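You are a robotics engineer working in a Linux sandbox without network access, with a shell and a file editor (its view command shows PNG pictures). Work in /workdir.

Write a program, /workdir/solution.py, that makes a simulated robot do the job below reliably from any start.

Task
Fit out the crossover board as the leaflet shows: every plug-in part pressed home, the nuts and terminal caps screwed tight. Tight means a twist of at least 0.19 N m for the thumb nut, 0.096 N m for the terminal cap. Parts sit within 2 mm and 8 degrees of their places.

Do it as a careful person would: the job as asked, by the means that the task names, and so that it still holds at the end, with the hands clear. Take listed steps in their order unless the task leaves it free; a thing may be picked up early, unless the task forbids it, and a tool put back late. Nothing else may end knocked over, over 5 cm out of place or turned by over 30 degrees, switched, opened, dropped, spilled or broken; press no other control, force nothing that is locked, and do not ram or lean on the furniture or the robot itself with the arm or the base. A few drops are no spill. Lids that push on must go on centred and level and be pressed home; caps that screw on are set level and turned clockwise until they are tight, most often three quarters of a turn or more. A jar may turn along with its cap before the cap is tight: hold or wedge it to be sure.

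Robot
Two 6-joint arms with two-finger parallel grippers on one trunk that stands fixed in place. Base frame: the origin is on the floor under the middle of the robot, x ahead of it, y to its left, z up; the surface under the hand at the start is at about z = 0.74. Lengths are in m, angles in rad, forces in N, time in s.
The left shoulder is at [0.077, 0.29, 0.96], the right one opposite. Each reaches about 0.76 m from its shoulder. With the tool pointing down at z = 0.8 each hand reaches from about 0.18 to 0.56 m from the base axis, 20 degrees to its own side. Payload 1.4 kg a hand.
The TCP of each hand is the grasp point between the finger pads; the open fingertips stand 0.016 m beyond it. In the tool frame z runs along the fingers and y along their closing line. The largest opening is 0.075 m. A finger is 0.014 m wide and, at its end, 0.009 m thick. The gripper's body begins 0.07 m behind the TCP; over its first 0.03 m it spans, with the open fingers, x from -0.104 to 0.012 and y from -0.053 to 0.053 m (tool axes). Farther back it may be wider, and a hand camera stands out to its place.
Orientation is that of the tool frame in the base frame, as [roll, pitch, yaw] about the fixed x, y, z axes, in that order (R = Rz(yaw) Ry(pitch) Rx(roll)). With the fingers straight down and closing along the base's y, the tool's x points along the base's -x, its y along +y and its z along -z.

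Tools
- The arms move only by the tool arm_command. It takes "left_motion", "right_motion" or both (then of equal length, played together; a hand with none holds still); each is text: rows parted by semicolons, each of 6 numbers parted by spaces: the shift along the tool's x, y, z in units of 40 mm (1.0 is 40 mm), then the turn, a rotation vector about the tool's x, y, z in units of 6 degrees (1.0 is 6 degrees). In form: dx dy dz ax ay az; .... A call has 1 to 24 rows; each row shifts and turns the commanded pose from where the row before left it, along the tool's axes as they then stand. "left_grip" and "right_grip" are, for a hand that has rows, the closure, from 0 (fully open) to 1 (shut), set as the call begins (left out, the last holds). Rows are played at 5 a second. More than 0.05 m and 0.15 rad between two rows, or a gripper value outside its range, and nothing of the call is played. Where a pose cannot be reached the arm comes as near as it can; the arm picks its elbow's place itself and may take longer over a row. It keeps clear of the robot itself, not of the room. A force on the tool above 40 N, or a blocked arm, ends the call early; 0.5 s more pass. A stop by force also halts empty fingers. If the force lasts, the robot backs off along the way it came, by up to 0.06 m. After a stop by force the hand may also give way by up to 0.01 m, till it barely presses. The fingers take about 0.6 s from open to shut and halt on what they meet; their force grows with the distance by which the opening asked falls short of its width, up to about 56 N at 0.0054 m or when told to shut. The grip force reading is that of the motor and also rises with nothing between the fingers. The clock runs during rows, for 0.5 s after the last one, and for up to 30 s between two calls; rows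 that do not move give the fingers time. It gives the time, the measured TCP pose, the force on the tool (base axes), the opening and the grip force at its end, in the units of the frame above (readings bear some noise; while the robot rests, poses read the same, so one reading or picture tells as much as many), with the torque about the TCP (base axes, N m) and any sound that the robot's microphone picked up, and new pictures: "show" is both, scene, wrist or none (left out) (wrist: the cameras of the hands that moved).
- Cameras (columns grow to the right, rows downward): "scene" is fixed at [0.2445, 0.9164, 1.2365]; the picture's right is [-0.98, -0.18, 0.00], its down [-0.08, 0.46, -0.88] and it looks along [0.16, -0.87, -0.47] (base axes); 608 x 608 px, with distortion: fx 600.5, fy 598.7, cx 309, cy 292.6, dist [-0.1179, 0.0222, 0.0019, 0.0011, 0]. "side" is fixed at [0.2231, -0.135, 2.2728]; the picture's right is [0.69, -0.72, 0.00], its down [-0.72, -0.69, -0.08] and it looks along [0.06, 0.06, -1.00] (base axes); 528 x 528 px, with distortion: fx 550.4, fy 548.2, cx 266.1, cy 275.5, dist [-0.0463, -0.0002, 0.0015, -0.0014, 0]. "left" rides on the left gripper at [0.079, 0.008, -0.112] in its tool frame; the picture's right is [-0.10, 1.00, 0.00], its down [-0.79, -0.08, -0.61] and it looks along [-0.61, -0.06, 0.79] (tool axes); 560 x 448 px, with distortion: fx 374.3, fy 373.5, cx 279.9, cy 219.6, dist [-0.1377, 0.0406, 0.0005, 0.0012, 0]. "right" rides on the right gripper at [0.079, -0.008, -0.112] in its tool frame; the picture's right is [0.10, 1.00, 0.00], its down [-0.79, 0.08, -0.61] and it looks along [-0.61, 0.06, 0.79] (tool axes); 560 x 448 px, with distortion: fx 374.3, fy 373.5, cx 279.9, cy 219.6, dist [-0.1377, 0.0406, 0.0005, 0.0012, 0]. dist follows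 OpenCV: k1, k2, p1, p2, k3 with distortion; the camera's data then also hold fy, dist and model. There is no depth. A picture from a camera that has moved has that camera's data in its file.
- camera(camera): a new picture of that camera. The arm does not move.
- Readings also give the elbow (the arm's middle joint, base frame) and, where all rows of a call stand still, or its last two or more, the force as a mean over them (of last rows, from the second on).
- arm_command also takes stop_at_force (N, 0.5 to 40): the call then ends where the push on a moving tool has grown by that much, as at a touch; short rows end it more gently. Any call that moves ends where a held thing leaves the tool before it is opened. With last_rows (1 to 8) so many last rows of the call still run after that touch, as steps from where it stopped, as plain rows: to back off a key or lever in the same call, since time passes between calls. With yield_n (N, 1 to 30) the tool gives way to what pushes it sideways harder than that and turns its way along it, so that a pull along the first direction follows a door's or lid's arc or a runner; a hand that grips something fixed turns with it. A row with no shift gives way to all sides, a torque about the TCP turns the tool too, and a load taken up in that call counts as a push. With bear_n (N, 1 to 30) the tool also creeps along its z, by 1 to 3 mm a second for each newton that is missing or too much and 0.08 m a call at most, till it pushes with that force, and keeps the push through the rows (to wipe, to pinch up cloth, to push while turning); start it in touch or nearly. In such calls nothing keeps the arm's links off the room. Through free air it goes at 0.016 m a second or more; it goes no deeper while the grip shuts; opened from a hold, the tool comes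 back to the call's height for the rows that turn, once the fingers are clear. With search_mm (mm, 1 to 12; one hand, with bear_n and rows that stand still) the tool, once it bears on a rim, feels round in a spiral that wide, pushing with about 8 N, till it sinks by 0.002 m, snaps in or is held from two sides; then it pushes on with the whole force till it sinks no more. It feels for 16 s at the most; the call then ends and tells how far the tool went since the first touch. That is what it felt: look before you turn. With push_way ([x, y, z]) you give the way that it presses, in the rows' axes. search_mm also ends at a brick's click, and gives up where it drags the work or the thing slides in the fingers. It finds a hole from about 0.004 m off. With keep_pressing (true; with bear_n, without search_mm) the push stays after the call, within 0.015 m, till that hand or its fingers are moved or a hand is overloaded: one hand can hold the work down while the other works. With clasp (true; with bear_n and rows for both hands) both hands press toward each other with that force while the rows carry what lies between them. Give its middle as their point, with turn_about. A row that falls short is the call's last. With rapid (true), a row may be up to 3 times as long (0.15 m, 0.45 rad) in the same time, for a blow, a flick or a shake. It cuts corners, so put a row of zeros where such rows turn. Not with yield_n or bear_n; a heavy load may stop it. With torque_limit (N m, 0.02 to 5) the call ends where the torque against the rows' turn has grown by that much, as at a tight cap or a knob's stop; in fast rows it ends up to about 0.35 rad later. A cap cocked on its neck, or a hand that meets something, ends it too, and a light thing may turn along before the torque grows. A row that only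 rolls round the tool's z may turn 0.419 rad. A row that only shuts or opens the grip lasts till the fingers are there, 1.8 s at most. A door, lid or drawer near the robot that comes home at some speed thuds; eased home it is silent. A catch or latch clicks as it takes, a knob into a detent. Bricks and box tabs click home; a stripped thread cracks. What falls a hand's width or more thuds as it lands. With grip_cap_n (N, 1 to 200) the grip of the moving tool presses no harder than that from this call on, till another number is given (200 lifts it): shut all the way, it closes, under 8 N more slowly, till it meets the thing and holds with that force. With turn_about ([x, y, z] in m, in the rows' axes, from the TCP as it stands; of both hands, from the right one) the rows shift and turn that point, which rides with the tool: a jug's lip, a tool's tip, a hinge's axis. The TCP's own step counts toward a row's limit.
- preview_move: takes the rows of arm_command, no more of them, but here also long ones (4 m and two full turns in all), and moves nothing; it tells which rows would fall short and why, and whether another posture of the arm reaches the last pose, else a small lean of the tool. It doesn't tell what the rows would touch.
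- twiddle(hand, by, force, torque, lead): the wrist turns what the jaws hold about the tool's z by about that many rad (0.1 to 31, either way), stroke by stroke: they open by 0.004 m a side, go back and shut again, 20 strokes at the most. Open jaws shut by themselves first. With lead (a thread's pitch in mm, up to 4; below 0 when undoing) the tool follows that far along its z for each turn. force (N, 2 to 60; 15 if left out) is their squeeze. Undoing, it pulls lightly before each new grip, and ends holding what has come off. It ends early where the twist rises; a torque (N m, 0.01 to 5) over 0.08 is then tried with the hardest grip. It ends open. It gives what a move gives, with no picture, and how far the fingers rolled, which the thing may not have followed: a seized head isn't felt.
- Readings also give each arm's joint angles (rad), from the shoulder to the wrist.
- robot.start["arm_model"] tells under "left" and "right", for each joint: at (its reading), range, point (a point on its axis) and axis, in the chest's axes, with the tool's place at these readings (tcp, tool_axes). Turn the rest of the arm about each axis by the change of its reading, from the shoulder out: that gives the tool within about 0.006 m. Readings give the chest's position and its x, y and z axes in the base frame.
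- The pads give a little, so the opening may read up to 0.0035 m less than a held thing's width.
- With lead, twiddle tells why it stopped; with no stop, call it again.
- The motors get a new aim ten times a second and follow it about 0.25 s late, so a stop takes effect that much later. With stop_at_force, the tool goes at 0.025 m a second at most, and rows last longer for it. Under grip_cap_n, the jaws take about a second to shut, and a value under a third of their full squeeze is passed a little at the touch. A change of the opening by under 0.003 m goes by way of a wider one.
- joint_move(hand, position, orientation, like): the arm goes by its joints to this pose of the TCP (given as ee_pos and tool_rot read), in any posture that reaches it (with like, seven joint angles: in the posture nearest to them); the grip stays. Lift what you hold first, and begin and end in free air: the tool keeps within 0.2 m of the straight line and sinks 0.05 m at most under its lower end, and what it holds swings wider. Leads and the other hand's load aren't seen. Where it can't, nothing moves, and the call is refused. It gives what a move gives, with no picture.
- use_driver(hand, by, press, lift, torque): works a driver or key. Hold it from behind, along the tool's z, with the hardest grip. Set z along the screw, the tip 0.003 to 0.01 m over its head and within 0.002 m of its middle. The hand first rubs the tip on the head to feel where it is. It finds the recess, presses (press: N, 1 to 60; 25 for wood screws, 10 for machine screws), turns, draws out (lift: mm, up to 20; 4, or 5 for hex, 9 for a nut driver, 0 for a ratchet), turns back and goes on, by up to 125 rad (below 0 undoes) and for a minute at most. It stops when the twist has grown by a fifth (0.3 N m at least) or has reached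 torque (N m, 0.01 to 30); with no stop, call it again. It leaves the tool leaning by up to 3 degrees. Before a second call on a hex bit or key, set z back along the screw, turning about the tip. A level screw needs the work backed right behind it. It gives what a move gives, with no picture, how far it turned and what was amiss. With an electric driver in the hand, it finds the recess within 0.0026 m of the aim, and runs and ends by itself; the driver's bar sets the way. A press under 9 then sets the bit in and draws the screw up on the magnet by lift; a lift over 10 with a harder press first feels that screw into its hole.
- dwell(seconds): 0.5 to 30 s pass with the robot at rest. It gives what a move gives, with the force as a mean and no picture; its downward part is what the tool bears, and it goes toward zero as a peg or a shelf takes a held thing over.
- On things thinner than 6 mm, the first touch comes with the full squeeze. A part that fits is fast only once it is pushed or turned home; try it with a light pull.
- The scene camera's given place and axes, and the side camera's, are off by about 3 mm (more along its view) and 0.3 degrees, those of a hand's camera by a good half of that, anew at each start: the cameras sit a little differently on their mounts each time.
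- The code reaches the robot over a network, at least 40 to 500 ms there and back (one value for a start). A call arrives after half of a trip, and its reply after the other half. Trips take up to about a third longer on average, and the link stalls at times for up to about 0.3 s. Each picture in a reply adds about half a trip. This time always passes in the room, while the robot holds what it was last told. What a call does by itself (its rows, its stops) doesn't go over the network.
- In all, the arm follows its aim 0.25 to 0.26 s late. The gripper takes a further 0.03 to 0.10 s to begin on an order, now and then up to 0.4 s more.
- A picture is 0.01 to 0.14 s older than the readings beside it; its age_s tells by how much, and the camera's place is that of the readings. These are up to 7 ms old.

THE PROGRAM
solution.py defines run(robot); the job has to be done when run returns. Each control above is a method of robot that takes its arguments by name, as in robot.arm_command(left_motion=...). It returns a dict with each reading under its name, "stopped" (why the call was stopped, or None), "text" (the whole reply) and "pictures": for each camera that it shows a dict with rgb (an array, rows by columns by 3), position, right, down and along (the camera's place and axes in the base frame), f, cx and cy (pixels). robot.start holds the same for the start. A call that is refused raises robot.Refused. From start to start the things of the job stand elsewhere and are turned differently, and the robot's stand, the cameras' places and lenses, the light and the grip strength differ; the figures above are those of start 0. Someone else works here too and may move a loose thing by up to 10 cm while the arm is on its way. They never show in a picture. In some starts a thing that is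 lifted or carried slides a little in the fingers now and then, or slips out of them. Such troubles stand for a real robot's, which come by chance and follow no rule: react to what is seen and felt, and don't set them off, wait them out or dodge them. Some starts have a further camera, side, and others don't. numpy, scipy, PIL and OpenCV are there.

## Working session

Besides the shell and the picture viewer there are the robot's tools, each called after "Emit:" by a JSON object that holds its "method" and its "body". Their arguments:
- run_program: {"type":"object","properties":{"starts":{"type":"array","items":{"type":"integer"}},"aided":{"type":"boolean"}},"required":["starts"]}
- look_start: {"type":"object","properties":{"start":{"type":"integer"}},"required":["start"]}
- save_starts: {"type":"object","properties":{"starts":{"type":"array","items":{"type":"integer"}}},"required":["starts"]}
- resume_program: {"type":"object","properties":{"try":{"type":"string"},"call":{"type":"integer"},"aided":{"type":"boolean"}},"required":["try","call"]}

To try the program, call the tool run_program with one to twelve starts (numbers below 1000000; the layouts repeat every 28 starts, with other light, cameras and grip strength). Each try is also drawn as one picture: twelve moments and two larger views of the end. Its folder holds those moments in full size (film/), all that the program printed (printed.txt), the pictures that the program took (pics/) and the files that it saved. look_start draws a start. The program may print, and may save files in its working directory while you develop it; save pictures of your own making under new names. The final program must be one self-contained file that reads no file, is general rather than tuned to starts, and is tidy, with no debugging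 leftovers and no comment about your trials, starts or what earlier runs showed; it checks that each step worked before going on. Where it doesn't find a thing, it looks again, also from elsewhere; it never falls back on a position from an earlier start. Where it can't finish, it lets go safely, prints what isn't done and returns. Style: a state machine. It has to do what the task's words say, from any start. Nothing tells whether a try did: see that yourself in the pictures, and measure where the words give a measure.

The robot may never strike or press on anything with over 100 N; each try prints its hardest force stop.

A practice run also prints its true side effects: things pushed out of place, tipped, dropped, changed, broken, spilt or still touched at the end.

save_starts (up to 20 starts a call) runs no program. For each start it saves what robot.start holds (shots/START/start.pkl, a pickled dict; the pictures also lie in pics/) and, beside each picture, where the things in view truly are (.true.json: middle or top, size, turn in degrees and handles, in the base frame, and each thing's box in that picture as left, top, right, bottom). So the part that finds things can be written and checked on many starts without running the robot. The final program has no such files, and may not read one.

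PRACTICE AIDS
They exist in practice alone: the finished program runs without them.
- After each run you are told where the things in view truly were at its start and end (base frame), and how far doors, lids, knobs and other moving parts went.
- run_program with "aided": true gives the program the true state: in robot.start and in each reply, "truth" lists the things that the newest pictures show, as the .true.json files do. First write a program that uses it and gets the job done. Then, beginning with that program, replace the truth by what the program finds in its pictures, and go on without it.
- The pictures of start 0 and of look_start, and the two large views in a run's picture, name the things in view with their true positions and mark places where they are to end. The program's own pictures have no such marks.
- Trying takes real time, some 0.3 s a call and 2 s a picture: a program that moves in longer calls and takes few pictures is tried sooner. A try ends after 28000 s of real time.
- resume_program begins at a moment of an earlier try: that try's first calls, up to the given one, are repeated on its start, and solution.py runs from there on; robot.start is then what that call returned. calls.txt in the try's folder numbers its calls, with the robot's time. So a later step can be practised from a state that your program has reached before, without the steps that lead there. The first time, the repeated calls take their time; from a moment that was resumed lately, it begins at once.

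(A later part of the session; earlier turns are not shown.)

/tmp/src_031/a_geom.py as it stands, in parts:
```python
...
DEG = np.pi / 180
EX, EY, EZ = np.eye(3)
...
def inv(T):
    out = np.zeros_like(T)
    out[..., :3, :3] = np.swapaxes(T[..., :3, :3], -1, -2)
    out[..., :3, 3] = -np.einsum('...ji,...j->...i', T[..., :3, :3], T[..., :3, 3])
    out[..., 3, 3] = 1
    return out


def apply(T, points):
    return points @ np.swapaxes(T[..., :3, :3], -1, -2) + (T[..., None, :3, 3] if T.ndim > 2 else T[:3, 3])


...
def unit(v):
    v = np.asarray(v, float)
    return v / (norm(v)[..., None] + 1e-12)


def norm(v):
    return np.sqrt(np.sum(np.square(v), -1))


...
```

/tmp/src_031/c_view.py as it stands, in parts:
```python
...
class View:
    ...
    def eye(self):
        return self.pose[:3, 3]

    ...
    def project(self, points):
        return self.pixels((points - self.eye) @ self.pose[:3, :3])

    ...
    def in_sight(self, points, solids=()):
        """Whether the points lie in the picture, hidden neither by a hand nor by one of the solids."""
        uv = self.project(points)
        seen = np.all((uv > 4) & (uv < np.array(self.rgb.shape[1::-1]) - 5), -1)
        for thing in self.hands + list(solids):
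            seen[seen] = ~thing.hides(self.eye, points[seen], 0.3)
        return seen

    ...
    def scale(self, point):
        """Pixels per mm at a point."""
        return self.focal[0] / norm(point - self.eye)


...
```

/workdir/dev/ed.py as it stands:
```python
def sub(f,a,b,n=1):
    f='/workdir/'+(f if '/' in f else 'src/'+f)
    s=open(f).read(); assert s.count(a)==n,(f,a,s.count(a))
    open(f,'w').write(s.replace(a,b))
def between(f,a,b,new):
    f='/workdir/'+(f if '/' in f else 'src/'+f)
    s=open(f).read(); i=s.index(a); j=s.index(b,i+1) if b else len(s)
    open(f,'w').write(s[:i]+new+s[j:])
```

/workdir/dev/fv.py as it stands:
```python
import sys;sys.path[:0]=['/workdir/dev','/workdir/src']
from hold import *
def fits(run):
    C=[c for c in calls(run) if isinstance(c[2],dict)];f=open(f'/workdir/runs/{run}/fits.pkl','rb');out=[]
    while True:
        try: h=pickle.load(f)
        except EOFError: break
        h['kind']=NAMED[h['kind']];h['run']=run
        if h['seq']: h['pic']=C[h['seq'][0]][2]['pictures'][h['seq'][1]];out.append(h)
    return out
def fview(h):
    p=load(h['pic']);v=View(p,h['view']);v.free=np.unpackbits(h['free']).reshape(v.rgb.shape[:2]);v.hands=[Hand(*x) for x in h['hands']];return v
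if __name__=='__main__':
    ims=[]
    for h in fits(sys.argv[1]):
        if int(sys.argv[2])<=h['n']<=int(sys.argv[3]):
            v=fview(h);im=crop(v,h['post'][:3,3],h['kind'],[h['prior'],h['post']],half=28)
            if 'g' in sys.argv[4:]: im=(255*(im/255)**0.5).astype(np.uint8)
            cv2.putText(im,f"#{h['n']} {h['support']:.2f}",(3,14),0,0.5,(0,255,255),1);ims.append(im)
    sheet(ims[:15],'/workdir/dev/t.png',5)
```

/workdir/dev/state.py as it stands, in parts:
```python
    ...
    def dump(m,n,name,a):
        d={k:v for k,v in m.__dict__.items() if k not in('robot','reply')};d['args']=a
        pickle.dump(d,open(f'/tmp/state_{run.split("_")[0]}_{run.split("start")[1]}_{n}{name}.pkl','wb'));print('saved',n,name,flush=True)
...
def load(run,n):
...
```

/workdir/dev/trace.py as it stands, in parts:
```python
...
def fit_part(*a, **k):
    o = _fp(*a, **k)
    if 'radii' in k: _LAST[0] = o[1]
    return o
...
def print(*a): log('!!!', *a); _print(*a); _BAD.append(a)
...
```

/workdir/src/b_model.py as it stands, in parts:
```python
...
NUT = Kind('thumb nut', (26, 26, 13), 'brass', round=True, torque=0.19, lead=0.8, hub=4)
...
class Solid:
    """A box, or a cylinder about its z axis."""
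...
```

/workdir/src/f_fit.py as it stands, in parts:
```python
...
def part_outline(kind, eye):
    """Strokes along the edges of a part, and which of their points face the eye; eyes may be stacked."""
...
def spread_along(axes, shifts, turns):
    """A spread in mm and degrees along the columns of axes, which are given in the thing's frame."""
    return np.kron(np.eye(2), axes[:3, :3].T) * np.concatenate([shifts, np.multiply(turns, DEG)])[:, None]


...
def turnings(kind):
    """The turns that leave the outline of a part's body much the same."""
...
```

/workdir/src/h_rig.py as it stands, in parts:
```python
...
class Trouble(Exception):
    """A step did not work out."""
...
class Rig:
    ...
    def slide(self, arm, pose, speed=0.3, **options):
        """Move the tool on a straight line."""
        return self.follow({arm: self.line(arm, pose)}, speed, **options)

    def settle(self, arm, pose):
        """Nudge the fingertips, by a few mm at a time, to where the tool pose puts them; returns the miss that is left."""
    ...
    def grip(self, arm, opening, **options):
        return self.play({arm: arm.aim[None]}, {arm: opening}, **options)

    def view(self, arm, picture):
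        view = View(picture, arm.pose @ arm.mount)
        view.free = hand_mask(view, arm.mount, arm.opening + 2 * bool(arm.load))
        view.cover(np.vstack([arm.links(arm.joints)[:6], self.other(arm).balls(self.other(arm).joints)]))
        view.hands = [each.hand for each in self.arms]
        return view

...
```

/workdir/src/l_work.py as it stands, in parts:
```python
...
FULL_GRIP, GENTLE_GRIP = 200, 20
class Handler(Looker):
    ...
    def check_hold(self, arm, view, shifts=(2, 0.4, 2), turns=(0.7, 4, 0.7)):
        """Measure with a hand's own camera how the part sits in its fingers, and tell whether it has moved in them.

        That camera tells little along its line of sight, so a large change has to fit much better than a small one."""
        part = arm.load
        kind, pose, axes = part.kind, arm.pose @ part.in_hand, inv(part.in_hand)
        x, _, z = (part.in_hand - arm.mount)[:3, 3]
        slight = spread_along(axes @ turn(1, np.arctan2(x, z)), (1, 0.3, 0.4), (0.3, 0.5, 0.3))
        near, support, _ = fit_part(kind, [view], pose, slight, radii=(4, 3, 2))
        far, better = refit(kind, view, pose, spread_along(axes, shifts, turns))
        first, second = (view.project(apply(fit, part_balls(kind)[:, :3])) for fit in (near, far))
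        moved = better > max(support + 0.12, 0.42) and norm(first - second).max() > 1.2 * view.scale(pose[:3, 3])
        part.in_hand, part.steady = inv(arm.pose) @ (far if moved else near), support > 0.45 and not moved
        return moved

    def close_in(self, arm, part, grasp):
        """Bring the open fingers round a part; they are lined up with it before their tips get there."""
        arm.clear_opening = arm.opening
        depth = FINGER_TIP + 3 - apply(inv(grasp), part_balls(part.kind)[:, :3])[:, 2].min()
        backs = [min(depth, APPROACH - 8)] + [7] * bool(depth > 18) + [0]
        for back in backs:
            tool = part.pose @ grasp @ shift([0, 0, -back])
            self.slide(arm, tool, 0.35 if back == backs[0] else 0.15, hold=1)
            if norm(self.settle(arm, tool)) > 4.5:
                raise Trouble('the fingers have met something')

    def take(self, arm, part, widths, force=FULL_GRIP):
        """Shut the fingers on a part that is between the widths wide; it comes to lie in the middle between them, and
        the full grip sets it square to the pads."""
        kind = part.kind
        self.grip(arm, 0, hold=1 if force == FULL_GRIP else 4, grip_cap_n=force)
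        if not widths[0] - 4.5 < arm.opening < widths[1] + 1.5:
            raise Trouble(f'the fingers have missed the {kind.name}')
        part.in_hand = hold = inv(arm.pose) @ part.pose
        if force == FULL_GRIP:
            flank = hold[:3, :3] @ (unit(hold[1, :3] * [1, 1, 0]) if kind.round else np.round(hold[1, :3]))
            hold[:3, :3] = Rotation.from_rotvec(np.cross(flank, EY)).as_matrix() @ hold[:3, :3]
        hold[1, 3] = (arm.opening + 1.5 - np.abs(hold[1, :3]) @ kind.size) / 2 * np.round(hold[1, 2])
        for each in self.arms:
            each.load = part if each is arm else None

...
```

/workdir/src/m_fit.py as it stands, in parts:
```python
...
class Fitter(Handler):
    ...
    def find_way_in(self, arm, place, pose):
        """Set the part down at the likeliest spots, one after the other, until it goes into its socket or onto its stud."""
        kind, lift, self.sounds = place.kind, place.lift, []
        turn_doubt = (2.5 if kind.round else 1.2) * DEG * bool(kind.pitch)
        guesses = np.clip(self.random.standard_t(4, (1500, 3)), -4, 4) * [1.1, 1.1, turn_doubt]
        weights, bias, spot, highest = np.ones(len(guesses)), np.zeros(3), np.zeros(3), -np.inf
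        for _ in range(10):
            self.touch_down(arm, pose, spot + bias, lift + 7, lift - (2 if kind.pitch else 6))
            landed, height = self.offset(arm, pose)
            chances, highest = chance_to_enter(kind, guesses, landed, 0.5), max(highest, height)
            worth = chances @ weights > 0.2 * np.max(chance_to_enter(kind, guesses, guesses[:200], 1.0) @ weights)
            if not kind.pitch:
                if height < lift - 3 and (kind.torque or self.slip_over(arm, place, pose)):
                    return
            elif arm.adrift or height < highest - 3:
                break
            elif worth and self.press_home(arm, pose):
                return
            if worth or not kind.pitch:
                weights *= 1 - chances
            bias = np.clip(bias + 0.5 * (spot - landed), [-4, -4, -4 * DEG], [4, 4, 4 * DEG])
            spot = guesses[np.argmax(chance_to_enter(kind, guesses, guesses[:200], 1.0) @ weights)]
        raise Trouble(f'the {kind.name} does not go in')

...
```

View /workdir/dev/t.png

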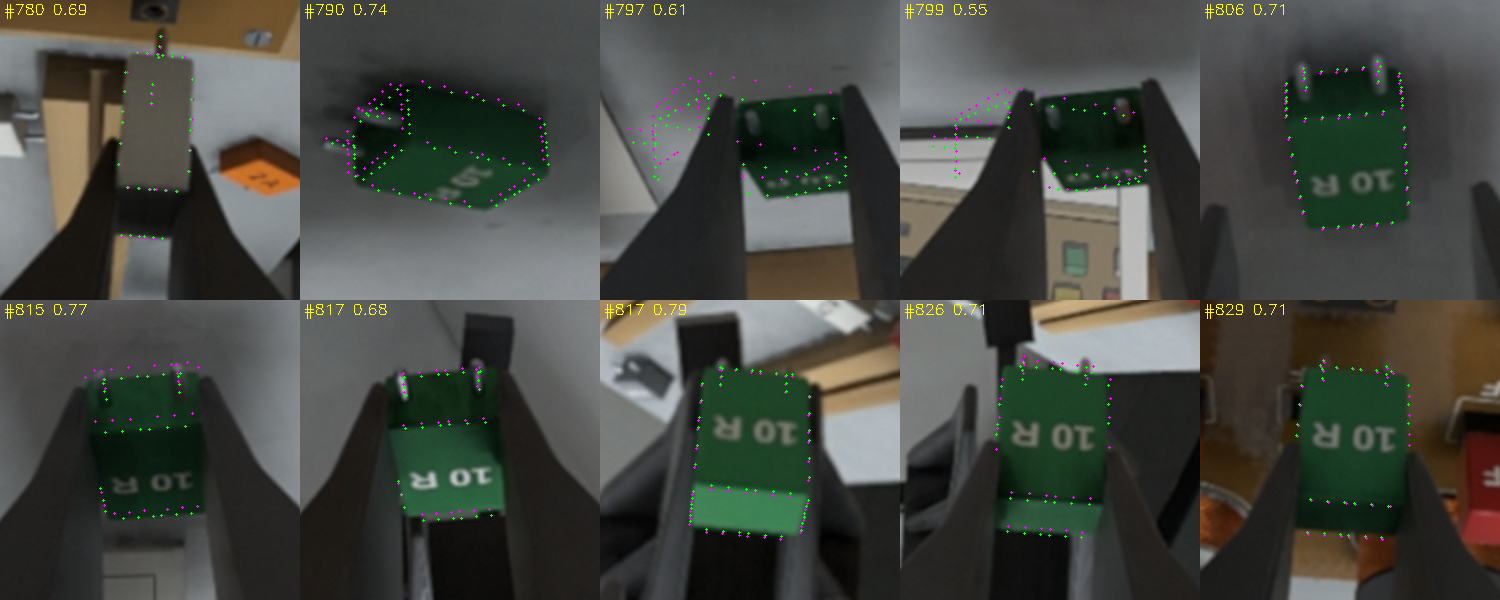

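```bash
cd /workdir; python - <<'E'
import sys;sys.path[:0]=['dev']
from ed import *
between('l_work.py','    def take(','        for each in self.arms:\n            each.load','''    def take(self, arm, part, widths, force=FULL_GRIP):
        """Shut the fingers on a part that is between the widths wide. It comes to lie in the middle between them, and
        square to the pads where the opening tells of its flanks."""
        kind = part.kind
        self.grip(arm, 0, hold=1 if force == FULL_GRIP else 4, grip_cap_n=force)
        if not widths[0] - 4.5 < arm.opening < widths[1] + 1.5:
            raise Trouble(f'the fingers have missed the {kind.name}')
        part.in_hand = hold = inv(arm.pose) @ part.pose
        flanks = [unit(hold[1, :3] * [1, 1, 0])] if kind.round else [EX, EY, -EX, -EY]
        ways = [hold[:3, :3] @ flank for flank in flanks if -4.5 < arm.opening - norm(flank * kind.size) < 1.5]
        way = max([way for way in ways if way[1] > 0.55], key=lambda way: way[1], default=EY)
        hold[:3, :3] = Rotation.from_rotvec(np.cross(way, EY) / np.sinc(np.arccos(min(way[1], 1)) / np.pi)).as_matrix() @ hold[:3, :3]
        hold[1, 3] = (arm.opening + 1.5 - np.abs(hold[1, :3]) @ kind.size) / 2 * np.round(hold[1, 2])
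''')
sub('l_work.py','''        moved = better > max(support + 0.12, 0.42) and norm(first - second).max() > 1.2 * view.scale(pose[:3, 3])
        part.in_hand, part.steady = inv(arm.pose) @ (far if moved else near), support > 0.45 and not moved
''','''        gain = (better - support) * (norm(first - second).max() > 1.5 * view.scale(pose[:3, 3]))
        moved = gain > 0.2 and support < 0.48
        part.in_hand, part.steady = inv(arm.pose) @ (far if moved else near), support > 0.42 and gain < 0.17
''')
sub('l_work.py','''            self.slide(arm, tool, 0.35 if back == backs[0] else 0.15, hold=1)
            if norm(self.settle(arm, tool)) > 4.5:
                raise Trouble''','''            for allowed in (3.5, 4.5):
                self.slide(arm, tool, 0.35 if back == backs[0] else 0.15, hold=1)
                if norm(self.settle(arm, tool)) < allowed:
                    break
            else:
                raise Trouble''')
sub('m_fit.py',"weights, bias, spot, highest = np.ones(len(guesses)), np.zeros(3), np.zeros(3), -np.inf","weights, bias, spot, highest = np.ones(len(guesses)), np.zeros(3), np.zeros(3), lift - 2.5")
sub('m_fit.py',"""            elif arm.adrift or height < highest - 3:
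                break
""","""            elif arm.adrift or (height < highest - 3 and not self.has_snapped):
                break
""")
E
cat > dev/t109.py <<'E'
import sys;sys.path[:0]=['/workdir/dev','/workdir/src']
from fv import *
import glob,os
np.set_printoptions(precision=1,suppress=True,linewidth=200)
def ev(kind,view,poses,solids):
    o=[]
    for pose in poses:
        p,s,_=fit_part(kind,[view],pose,spread_along(np.eye(4),[1.5]*3,[1]*3),solids)
        st,seen=part_outline(kind,apply(inv(p),view.eye));pts=apply(p,st);uv=view.project(pts)
        seen=seen&(norm(uv[:,0]-uv[:,-1])>3)[:,None];seen[seen]=view.in_sight(pts[seen],solids)
        o.append((s,(seen.sum(1)>=3).sum()))
    return np.array(o)
rows=[]
for run in sorted(os.path.basename(p) for p in glob.glob('/workdir/runs/03[12]_*')):
    for h in fits(run):
        k=h['kind']
        if not k.torque: continue
        if k is NUT and not h['truth']: continue
        if k is NUT:
            t=h['truth']['tilt'];mine=np.arccos(np.clip(h['post'][2,2],-1,1))/DEG
            if abs(t-90)<10: continue
            wrong=abs(t-mine)>15
            if wrong and abs(180-t-mine)>15: continue
        else: wrong=None
        v=fview(h);o=ev(k,v,h['post']@turnings(k),[Solid(*s) for s in h['solids']])
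        up=unit(apply(inv(h['post']),v.eye))[2]*(-1 if wrong else 1)
        rows.append((run,h['n'],k.name,wrong,h['own'],up,o))
pickle.dump(rows,open('/tmp/t109.pkl','wb'))
E
python dev/t109.py; python - <<'E'
import pickle,numpy as np
np.set_printoptions(precision=1,suppress=True,linewidth=220)
R=pickle.load(open('/tmp/t109.pkl','rb'))
for name,f in (('40s',lambda o:40*o[:,0]),('n(s-.35)',lambda o:o[:,1]*(o[:,0]-.35)),('n(s-.45)',lambda o:o[:,1]*(o[:,0]-.45)),('n(s-.55)',lambda o:o[:,1]*(o[:,0]-.55))):
    print(name)
    for lab,sel in (('nut top',lambda r:r[5]>.35),('nut side',lambda r:abs(r[5])<=.35),('nut bottom',lambda r:r[5]<-.35)):
        d=np.array([(f(r[6])[0]-f(r[6])[1:].max())*(-1 if r[3] else 1) for r in R if r[2]=='thumb nut' and sel(r)])
        print('  ',lab,len(d),np.sort(d) if len(d)<20 else np.percentile(d,[0,2,10,50,90]))
    d=np.array([f(r[6])[0]-f(r[6])[1] for r in R if r[2]!='thumb nut' and not (r[0]=='031_start10' and r[1]>320)]);print('   caps',len(d),np.percentile(d,[0,2,10,50,90]))
    print('   cap after drop',[(r[1],round(r[5],1),round(f(r[6])[0]-f(r[6])[1],1)) for r in R if r[2]!='thumb nut' and r[0]=='031_start10' and r[1]>480][:14])
E
```

```text
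40s
   nut top 96 [ 1.9  3.8  6.6  9.2 12.6]
   nut side 31 [-0.9  0.1  2.4  8.1 10.9]
   nut bottom 12 [-1.8 -1.1 -0.6  0.2  0.9  1.   1.6  2.   3.1  3.3  4.9  7. ]
   caps 81 [-1.8 -0.8  1.9  7.  11. ]
   cap after drop [(493, np.float64(0.7), np.float64(-5.5)), (501, np.float64(0.9), np.float64(-3.6)), (509, np.float64(0.9), np.float64(-5.1)), (510, np.float64(0.9), np.float64(-0.3)), (524, np.float64(0.9), np.float64(-5.2)), (524, np.float64(-0.1), np.float64(-1.3)), (526, np.float64(0.8), np.float64(0.5)), (540, np.float64(0.9), np.float64(-2.8)), (540, np.float64(0.0), np.float64(2.6)), (542, np.float64(0.8), np.float64(-1.5)), (556, np.float64(0.9), np.float64(-6.8)), (556, np.float64(-0.1), np.float64(-1.2)), (558, np.float64(0.9), np.float64(-1.8)), (572, np.float64(0.9), np.float64(-4.9))]
n(s-.35)
   nut top 96 [-1.8 -0.7  0.8  2.8  5.8]
   nut side 31 [-0.2  0.3  1.5  3.6  5.7]
   nut bottom 12 [3.3 3.7 3.9 4.  4.1 4.3 5.1 6.  6.2 6.3 6.7 6.8]
   caps 81 [-5.1 -0.   1.7 10.9 15.1]
   cap after drop [(493, np.float64(0.7), np.float64(-1.9)), (501, np.float64(0.9), np.float64(1.8)), (509, np.float64(0.9), np.float64(0.1)), (510, np.float64(0.9), np.float64(4.3)), (524, np.float64(0.9), np.float64(0.1)), (524, np.float64(-0.1), np.float64(-1.5)), (526, np.float64(0.8), np.float64(5.6)), (540, np.float64(0.9), np.float64(0.5)), (540, np.float64(0.0), np.float64(0.2)), (542, np.float64(0.8), np.float64(3.1)), (556, np.float64(0.9), np.float64(-3.0)), (556, np.float64(-0.1), np.float64(-0.5)), (558, np.float64(0.9), np.float64(2.8)), (572, np.float64(0.9), np.float64(-0.7))]
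n(s-.45)
   nut top 96 [-0.7  0.5  2.   3.9  6.8]
   nut side 31 [-0.2  0.4  1.5  3.8  6.2]
   nut bottom 12 [2.1 2.5 2.7 2.8 2.9 3.1 3.9 4.8 5.  5.3 5.6 5.7]
   caps 81 [-6.9  0.2  1.8  9.4 13.2]
   cap after drop [(493, np.float64(0.7), np.float64(-3.3)), (501, np.float64(0.9), np.float64(-0.0)), (509, np.float64(0.9), np.float64(-1.6)), (510, np.float64(0.9), np.float64(2.4)), (524, np.float64(0.9), np.float64(-1.7)), (524, np.float64(-0.1), np.float64(-1.3)), (526, np.float64(0.8), np.float64(3.8)), (540, np.float64(0.9), np.float64(-1.2)), (540, np.float64(0.0), np.float64(0.6)), (542, np.float64(0.8), np.float64(1.4)), (556, np.float64(0.9), np.float64(-4.6)), (556, np.float64(-0.1), np.float64(-0.6)), (558, np.float64(0.9), np.float64(1.1)), (572, np.float64(0.9), np.float64(-2.3))]
n(s-.55)
   nut top 96 [0.4 1.7 3.2 5.1 7.8]
   nut side 31 [-0.2  0.4  1.5  4.3  6.7]
   nut bottom 12 [0.9 1.3 1.5 1.6 1.7 1.9 2.7 3.6 3.8 3.9 4.4 5.1]
   caps 81 [-8.7 -0.3  2.   7.7 11.6]
   cap after drop [(493, np.float64(0.7), np.float64(-4.7)), (501, np.float64(0.9), np.float64(-1.8)), (509, np.float64(0.9), np.float64(-3.3)), (510, np.float64(0.9), np.float64(0.5)), (524, np.float64(0.9), np.float64(-3.5)), (524, np.float64(-0.1), np.float64(-1.1)), (526, np.float64(0.8), np.float64(2.0)), (540, np.float64(0.9), np.float64(-2.9)), (540, np.float64(0.0), np.float64(1.0)), (542, np.float64(0.8), np.float64(-0.3)), (556, np.float64(0.9), np.float64(-6.2)), (556, np.float64(-0.1), np.float64(-0.7)), (558, np.float64(0.9), np.float64(-0.6)), (572, np.float64(0.9), np.float64(-3.9))]
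```

```bash
cd /workdir && ls src dev && wc -l src/*.py && ls runs | tail -20 && df -h /workdir | tail -1
```

```text
dev:
aid.py
around.py
ba1.py
base0.py
base1.py
build.py
cam.py
canset.py
cl.py
cs.py
data.py
ed.py
exp1.py
exp10.py
exp11.py
exp12.py
exp2.py
exp3.py
exp4.py
exp5.py
exp6.py
exp7.py
exp8.py
exp9.py
fake.py
fv.py
harness.py
hold.py
kcal.py
kcal2.py
kcal3.py
kin0.py
lag.py
layouts.pkl
layouts.py
masks.pkl
meas.py
meas2.py
mont.py
mos.py
moved.py
only.py
plansim.py
plot.py
rec.py
replay.py
sdata.py
seq.py
sheet.py
sheet_a.png
sheet_b.png
sheet_c.png
sight.py
state.py
stats.py
t.png
t1.png
t1.py
t10.py
t100.py
t101.py
t102.py
t103.py
t104.py
t105.py
t106.py
t107.py
t108.py
t109.py
t11.py
t12.py
t13.py
t14.py
t15.py
t16.py
t17.py
t18.py
t19.py
t2.pkl
t2.png
t2.py
t20.py
t21.py
t22.py
t23.py
t24.py
t3.png
t3.py
t30.py
t31.py
t32.py
t33.py
t34.py
t35.py
t36.py
t37.py
t38.py
t39.py
t4.py
t40.py
t41.py
t42.py
t43.py
t44.py
t45.py
t46.py
t5.py
t50.py
t51.py
t52.py
t53.py
t54.py
t55.py
t56.py
t57.py
t58.py
t59.py
t6.py
t60.py
t61.py
t62.py
t63.py
t64.py
t65.py
t66.py
t67.py
t68.py
t69.py
t7.py
t70.py
t71.py
t72.py
t73.py
t74.py
t75.py
t76.py
t77.py
t78.py
t79.py
t8.py
t80.py
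t81.py
t82.py
t83.py
t9.py
t90.py
t91.py
t92.py
t93.py
t94.py
t95.py
t96.py
t97.py
t98.py
t99.py
t_track.py
trace.py
vdata.py

src:
a_geom.py
b_model.py
c_view.py
d_calib.py
e_hand.py
f_fit.py
f_paint.py
g_space.py
h_rig.py
head.txt
i_move.py
j_grasp.py
k_see.py
l_work.py
m_fit.py
n_main.py
   135 src/a_geom.py
   143 src/b_model.py
   280 src/c_view.py
   104 src/d_calib.py
    87 src/e_hand.py
   268 src/f_fit.py
    86 src/f_paint.py
    76 src/g_space.py
   274 src/h_rig.py
   193 src/i_move.py
   366 src/j_grasp.py
   255 src/k_see.py
   238 src/l_work.py
   162 src/m_fit.py
   215 src/n_main.py
  2882 total
028_start23
028_start26
028_start3
028_start5
028_start6
028_start8
029_start6
030_start6
031_start1
031_start10
031_start11
031_start4
031_start6
031_start7
032_start1
032_start10
032_start12
032_start15
032_start4
032_start7
/dev/vda        252G  3.2G   79G   4% /
```

```bash
cd /workdir && cat src/f_fit.py && cat dev/t109.py
```

```text
from e_hand import *
from functools import lru_cache


# ------------------------------------------------- fitting things to pictures

def match_edges(view, strokes, seen, radius):
    """For each stroke in sight: its index, a point on it, its normal, and the place and strength of the nearest edge."""
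    index = np.flatnonzero(seen.sum(1) >= 3)
    uv = view.project(strokes[index])
    across = normals(uv)
    offsets = np.arange(-radius - 1.5, radius + 1.6, 0.5)
    p = profiles(view.light, uv, across, seen[index], offsets)
    offset, height = peaks(np.sqrt(norm(p[:, 4:] - p[:, :-4])), offsets[2:-2], 1 / (1 + 0.6 * (offsets[2:-2] / radius) ** 2))
    rows = np.arange(len(index))
    middle = np.round((seen[index] * np.arange(seen.shape[1])).sum(1) / seen[index].sum(1)).astype(int)
    return index, middle, across[rows, middle], (uv[rows, middle] * across[rows, middle]).sum(-1) + offset, height ** 2


def fit_edges(views, outline, first, spread, radii, growth=0.0, start=np.zeros(6)):
    """Move a thing from the pose first until its outline lies on the views' edges.

    outline(view, pose) gives strokes in the thing's frame and which of their points are in sight; the rows of
    spread are the twists by which first may be off, start tells how much of each to begin with, and growth is the
    share by which the size may be off. Returns the pose, the share of the outline that found an edge, and the
    information matrix."""
    def placed(states):
        poses = first @ twist(states[..., :6] @ spread)
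        poses[..., :3, :3] *= 1 + growth * states[..., 6:, None]
        return poses

    steps = np.vstack([np.zeros(7), 1e-3 * np.eye(7)])
    state, support, matrix = np.append(start, 0), 0.0, np.eye(7)
    for radius in radii:
        matches = []
        for view in views:
            strokes, seen = outline(view, first @ twist(state[:6] @ spread))
            if np.any(seen.sum(1) >= 3):
                index, middle, across, target, strength = match_edges(view, apply(placed(state), strokes), seen, radius)
                matches.append((view, strokes[index, middle], across, target, np.clip(strength / 0.05 - 0.3, 0, 1)))
        if not matches:
            return first, 0.0, np.linalg.inv(spread.T @ spread)
        trust = np.concatenate([match[-1] for match in matches])
        for width in np.geomspace(radius / 1.5, max(radius / 5, 0.6), 3):
            poses = placed(state + steps)
            error = np.hstack([(view.project(apply(poses, points)) * across).sum(-1) - target
                               for view, points, across, target, _ in matches])
            J = (error[1:] - error[0]).T / 1e-3
            weight = trust / (1 + (error[0] / width) ** 2) ** 2 / 0.6 ** 2
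            matrix = J.T @ (J * weight[:, None]) + np.eye(7)
            change = -np.linalg.solve(matrix, J.T @ (weight * error[0]) + state)
            state = state + change
        support = np.sum(trust / (1 + ((error[0] + J @ change) / 0.9) ** 2)) / (len(trust) + 2)
    return first @ twist(state[:6] @ spread), support, np.linalg.inv(spread) @ matrix[:6, :6] @ np.linalg.inv(spread).T


def fit_seat(view, side, opening):
    """The pose of a hand's camera in the tool frame and its information, from the open fingers in its picture."""
    strokes = apply(inv(MOUNT[side]), hand_outline(side, opening))
    seen = np.ones(strokes.shape[:2], bool)
    fits = [fit_edges([view], lambda *_: (strokes, seen), view.pose @ shift([0, *step]), np.diag(SEAT_SPREAD),
                      (12, 8, 5, 3, 2)) for step in ((0, 0), (2, -2.5), (-2, 2.5))]
    pose, support, information = max(fits, key=lambda fit: fit[1])
    return MOUNT[side] @ inv(pose) @ view.pose, support, information


@lru_cache(None)
def body_edges(kind):
    """Strokes along a part's edges, with the normals of the two faces that meet there."""
    half, edges = kind.half, []
    if kind.round:
        for radius, z, *slopes in RINGS.get(kind, [(half[0], -half[2], -90, 0), (half[0], half[2], 0, 90)]):
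            edges += [(arc, *(np.cos(slope * DEG) * unit(arc * [1, 1, 0]) + np.sin(slope * DEG) * EZ for slope in slopes))
                      for arc in arcs([0, 0, z], radius, 12 if radius > 5 else 6)]
    else:
        for axis, b, c in np.array([(EX, EY, EZ), (EY, EZ, EX), (EZ, EX, EY)]):
            for m, n in ((b, c), (b, -c), (-b, c), (-b, -c)):
                for end in (-1, 1):
                    line = stroke(m + n + 0.08 * end * axis, m + n + 0.82 * end * axis) * half
                    edges.append((line, m + 0 * line, n + 0 * line))
    return [np.array(column) for column in zip(*edges)]


def part_outline(kind, eye):
    """Strokes along the edges of a part, and which of their points face the eye; eyes may be stacked."""
    strokes, m, n = body_edges(kind)
    way = unit(eye[..., None, None, :] - strokes)
    a, b = (way * m).sum(-1, keepdims=True), (way * n).sum(-1, keepdims=True)
    facing = np.maximum(a, b)[..., 0] > 0.04
    outward = unit(np.where(a * b < 0, np.abs(b) * m + np.abs(a) * n, m + n))
    strokes = strokes + kind.bevel * (outward - m - n) * ((m * n).sum(-1, keepdims=True) < 0.5)
    if kind.round and kind.half[2] > 8:
        radius, distance = kind.half[0], np.hypot(eye[..., 0], eye[..., 1])[..., None]
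        angle = np.arctan2(eye[..., 1], eye[..., 0])[..., None] + np.arccos(radius / np.maximum(distance, radius)) * [1, 1, -1, -1]
        heights = np.outer([1, -1, 1, -1], np.linspace(0.08, 0.82, 6)) * kind.half[2]
        flanks = np.stack(np.broadcast_arrays(radius * np.cos(angle)[..., None], radius * np.sin(angle)[..., None], heights), -1)
        strokes = np.concatenate([strokes, flanks], -3)
        facing = np.concatenate([facing, np.broadcast_to((distance > 2 * radius)[..., None], flanks.shape[:-1])], -2)
    return strokes, facing


def fit_part(kind, views, first, spread, solids=(), radii=(5, 3, 2), start=np.zeros(6)):
    def outline(view, pose):
        strokes, seen = part_outline(kind, apply(inv(pose), view.eye))
        points = apply(pose, strokes)
        uv = view.project(points)
        seen = seen & (norm(uv[:, 0] - uv[:, -1]) > 3)[:, None]
        seen[seen] = view.in_sight(points[seen], solids)
        return strokes, seen

    return fit_edges(views, outline, first, spread, radii, 0.025, start)


def refit(kind, view, pose, spread, solids=()):
    """Fit a part to one view, and its support; the poorer that is, the more often the fit begins anew from farther off."""
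    def merit(fit):
        off = np.linalg.solve(spread.T, untwist(inv(pose) @ fit[0]))
        return fit[1] - 0.025 * min(norm(off), 5)

    best = fit_part(kind, [view], pose, spread, solids, (8, 5, 3, 2))
    for k, start in enumerate(np.random.default_rng(0).normal(0, 1, (24, 6))):
        if best[1] > 0.82 - 0.015 * k:
            break
        fit = fit_part(kind, [view], pose, spread, solids, (8, 5, 3, 2)[k % 2:], start * (0.6 + 0.1 * k))
        best = max(best, fit, key=merit)
    return best[:2]


def pin_strokes(kind):
    top = -kind.half[2]
    return np.array([stroke([0, y, top - 1.5], [0, y, top - PIN_LENGTH + 1]) for y in (kind.pitch / 2, -kind.pitch / 2)])


def pin_evidence(kind, views, poses, solids=()):
    """For each pose, how well the views bear out pins where that pose puts them; below zero speaks against it."""
    offsets = np.arange(-4, 4.1, 0.5)
    total = np.zeros(len(poses))
    for view in views:
        points = apply(poses, pin_strokes(kind).reshape(-1, 3)).reshape(len(poses), 2, -1, 3)
        seen = view.in_sight(points, solids)
        for k, pose in enumerate(poses):
            seen[k] &= ~Solid(pose, kind.half, kind.round).hides(view.eye, points[k], 0.4)
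        points, seen = points.reshape(-1, 6, 3), seen.reshape(-1, 6)
        uv = view.project(points)
        across = normals(uv) * max(view.scale(points[0, 0]) / 2, 0.8)
        p = profiles(view.light.mean(-1), uv, across, seen, offsets)
        rest = np.abs(p - np.linspace(p[:, :2].mean(1), p[:, -2:].mean(1), len(offsets), axis=1))
        ridge = np.sqrt(np.mean(rest[:, 4:-4] ** 2, 1)) - 0.4 * np.abs(p[:, :2].mean(1) - p[:, -2:].mean(1))
        weight = seen.mean(1) * np.clip(norm(uv[:, 0] - uv[:, -1]) / 6, 0, 1)
        total += (weight * np.clip(ridge / 0.04 - 1, -1, 2)).reshape(-1, 2).sum(1)
    return total


def roll_evidence(view, pose, rolls):
    """For each roll of the can, how well a view from below shows the grey tips of its pins before its blue bottom;
    None if the view shows the lid instead."""
    step, eye = 0.25, apply(inv(pose), view.eye) + CAN.half[2] * EZ
    grid = square_grid(14, step, -CAN.half[2]).reshape(113, 113, 3)
    face = norm(grid[..., :2]) < 10
    face[face] = view.in_sight(apply(pose, grid[face]))
    blue = sample(view.light[..., 2] - view.light[..., 0], view.project(apply(pose, grid))) * face
    if face.sum() > 1500 and np.median(blue[face]) < 0.2:
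        return None
    around = cv2.morphologyEx(blue, cv2.MORPH_CLOSE, cv2.getStructuringElement(cv2.MORPH_ELLIPSE, (25, 25)))
    grey = cv2.GaussianBlur((around - blue) / np.maximum(around, 0.25) * face, (0, 0), 0.6 / step)
    tips = np.outer(np.linspace(0.55, 0.9, 4) * PIN_LENGTH / eye[2], eye[:2])
    moves = square_grid(1.5, step)[:, None, None, :2]
    rows = CAN.pitch / 2 * rolls[:, None, :2, 1]
    first, second = (sample(grey, 56 + (tips + moves + side * rows) / step).mean(-1) for side in (1, -1))
    return (np.sqrt(first * second) - 0.02 * norm(moves[..., 0, :]) ** 2).max(0)


def edge_maps(view, middle, zoom, size):
    """How strong an edge of each of eight directions is near each pixel of a scaled square of the picture."""
    span = int(size / zoom) + 1
    patch = cv2.resize(cv2.getRectSubPix(view.rgb, (span, span), tuple(middle)), (size, size), interpolation=cv2.INTER_AREA)
    light = cv2.GaussianBlur(np.log(patch.astype(np.float32) + 25), (0, 0), 0.8)
    gx, gy = (cv2.Sobel(light, cv2.CV_32F, *order, scale=0.25) for order in ((1, 0), (0, 1)))
    strength = [norm(gx * np.float32(np.cos(a)) + gy * np.float32(np.sin(a))) for a in np.arange(8) * np.pi / 8]
    maps = [np.maximum(strength[k] - 1.5 * strength[k - 4] - 0.012, 0) for k in range(8)]
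    return np.array([cv2.GaussianBlur(cv2.dilate(m / (m + 0.05), np.ones((3, 3))), (0, 0), 1.0) for m in maps]), size / span


def outline_scores(kind, views, poses, moves, solids, grain=1.6):
    """How well the part's outline meets edges in the views, for each of the poses shifted by each of the moves.

    The pictures are looked at with grain pixels to the mm at most."""
    centre = poses[:, :3, 3].mean(0)
    total, weights = np.zeros((len(poses), len(moves))), np.full(len(poses), 1e-6)
    for view in views:
        strokes, facing = part_outline(kind, apply(inv(poses), view.eye[None])[:, 0])
        points = apply(poses, strokes[:, :, [1, 4]].reshape(len(poses), -1, 3)).reshape(len(poses), -1, 2, 3)
        uv, middle, scale = view.project(points), view.project(centre), view.scale(centre)
        along = uv[:, :, 1] - uv[:, :, 0]
        weight = (facing[:, :, [1, 4]] & view.sees(uv)) * np.minimum(norm(along) / scale, 6)[..., None]
        for solid in solids:
            if solid.distance(centre) < 50:
                weight[weight > 0] *= ~solid.hides(view.eye, points[weight > 0], -2.5)
        if not weight.any() or middle[0] < -200:
            continue
        direction = np.round(np.arctan2(along[..., 0], -along[..., 1]) / (np.pi / 8)).astype(int) % 8
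        steps, zoom = view.project(centre + moves) - middle, min(grain / scale, 1)
        size = 2 * int(zoom * (1.3 * scale * (norm(kind.half) + 10) + np.abs(steps).max())) + 1
        maps, zoom = edge_maps(view, middle, zoom, size)
        cells, steps = np.round(zoom * (uv - middle)).astype(int) + size // 2, np.round(zoom * steps).astype(int) @ [1, size]
        index = ((direction[..., None] * size + cells[..., 1]) * size + cells[..., 0]).reshape(len(poses), -1)
        weight = weight.reshape(len(poses), -1).astype(np.float32)
        steps, back = np.unique(steps, return_inverse=True)
        for k in range(len(poses)):
            used = weight[k] > 0
            total[k] += (maps.take(index[k, used] + steps[:, None], mode='clip') @ weight[k, used])[back]
        weights += weight.sum(1)
    return total / (weights + 0.15 * np.median(weights))[:, None]


def leaning_poses(kind, centre):
    """Turns in all directions, as far as the body's outline tells them apart."""
    steps = np.arange(-110 * (kind is CAN), 110)
    axes = turn(2, steps * np.pi * (3 - np.sqrt(5))) @ turn(1, np.arccos((steps + 0.5) / 110))
    rolls = turn(2, np.zeros(1) if kind.round else np.arange(0, 180, 13.9) * DEG)
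    return shift(centre) @ (axes[:, None] @ rolls).reshape(-1, 4, 4)


def resting_poses(kind, x, y, level):
    """The ways in which a part can rest on a level surface, as far as its body's outline tells them apart."""
    sides = [turn(1, np.pi / 2)] + [turn(0, np.pi / 2)] * (not kind.round) + [turn(1, -np.pi / 2), turn(1, np.pi)] * (kind is CAN)
    poses = []
    for side in sides + [np.eye(4)]:
        yaws = np.zeros(1) if kind.round and abs(side[2, 2]) > 0.9 else np.arange(0, 180, 7.5) * DEG
        poses += list(shift([x, y, level + np.abs(side[2, :3]) @ kind.half]) @ turn(2, yaws) @ side)
    return np.array(poses)


def spread_along(axes, shifts, turns):
    """A spread in mm and degrees along the columns of axes, which are given in the thing's frame."""
    return np.kron(np.eye(2), axes[:3, :3].T) * np.concatenate([shifts, np.multiply(turns, DEG)])[:, None]


def best_few(poses, moves, scores, count):
    chosen = np.argsort(-scores.max(1))[:count]
    return shift(moves[scores[chosen].argmax(1)]) @ poses[chosen]


def square_grid(reach, step, heights=(0,)):
    line = np.arange(-round(reach / step), round(reach / step) + 1) * step
    return np.stack(np.meshgrid(line, line, heights), -1).reshape(-1, 3).astype(float)


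def turnings(kind):
    """The turns that leave the outline of a part's body much the same."""
    if not kind.round:
        return turn(0, np.arange(0, 360, 90 if kind.size[1] == kind.size[2] else 180) * DEG)
    if kind.pitch:
        return np.concatenate([turn(0, flip) @ turn(2, np.arange(0, 180, 4) * DEG) for flip in (0, np.pi)])
    return np.array([np.eye(4)] + [shift([0, 0, z]) @ turn(0, np.pi) for z in {0, kind.hub}])


def top_evidence(kind, views, poses, solids=()):
    """For each pose, how well the views bear out the pins of a plug-in part, or the shape of a nut or cap."""
    if kind.pitch:
        return pin_evidence(kind, views, poses, solids)
    return 40 * np.array([fit_part(kind, views, pose, spread_along(np.eye(4), [1.5] * 3, [1] * 3), solids)[1] for pose in poses])


def lead_of_best(evidence, poses):
    """By how much the best of the poses is ahead of those that have their tops elsewhere, or of no evidence at all."""
    rivals = poses[:, :3, 2] @ poses[np.argmax(evidence), :3, 2] < 0.5
    return min(evidence.max() - evidence[rivals].max(), 2.5 * evidence.max())
import sys;sys.path[:0]=['/workdir/dev','/workdir/src']
from fv import *
import glob,os
np.set_printoptions(precision=1,suppress=True,linewidth=200)
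def ev(kind,view,poses,solids):
    o=[]
    for pose in poses:
        p,s,_=fit_part(kind,[view],pose,spread_along(np.eye(4),[1.5]*3,[1]*3),solids)
        st,seen=part_outline(kind,apply(inv(p),view.eye));pts=apply(p,st);uv=view.project(pts)
        seen=seen&(norm(uv[:,0]-uv[:,-1])>3)[:,None];seen[seen]=view.in_sight(pts[seen],solids)
        o.append((s,(seen.sum(1)>=3).sum()))
    return np.array(o)
rows=[]
for run in sorted(os.path.basename(p) for p in glob.glob('/workdir/runs/03[12]_*')):
    for h in fits(run):
        k=h['kind']
        if not k.torque: continue
        if k is NUT and not h['truth']: continue
        if k is NUT:
            t=h['truth']['tilt'];mine=np.arccos(np.clip(h['post'][2,2],-1,1))/DEG
            if abs(t-90)<10: continue
            wrong=abs(t-mine)>15
            if wrong and abs(180-t-mine)>15: continue
        else: wrong=None
        v=fview(h);o=ev(k,v,h['post']@turnings(k),[Solid(*s) for s in h['solids']])
        up=unit(apply(inv(h['post']),v.eye))[2]*(-1 if wrong else 1)
        rows.append((run,h['n'],k.name,wrong,h['own'],up,o))
pickle.dump(rows,open('/tmp/t109.pkl','wb'))
```

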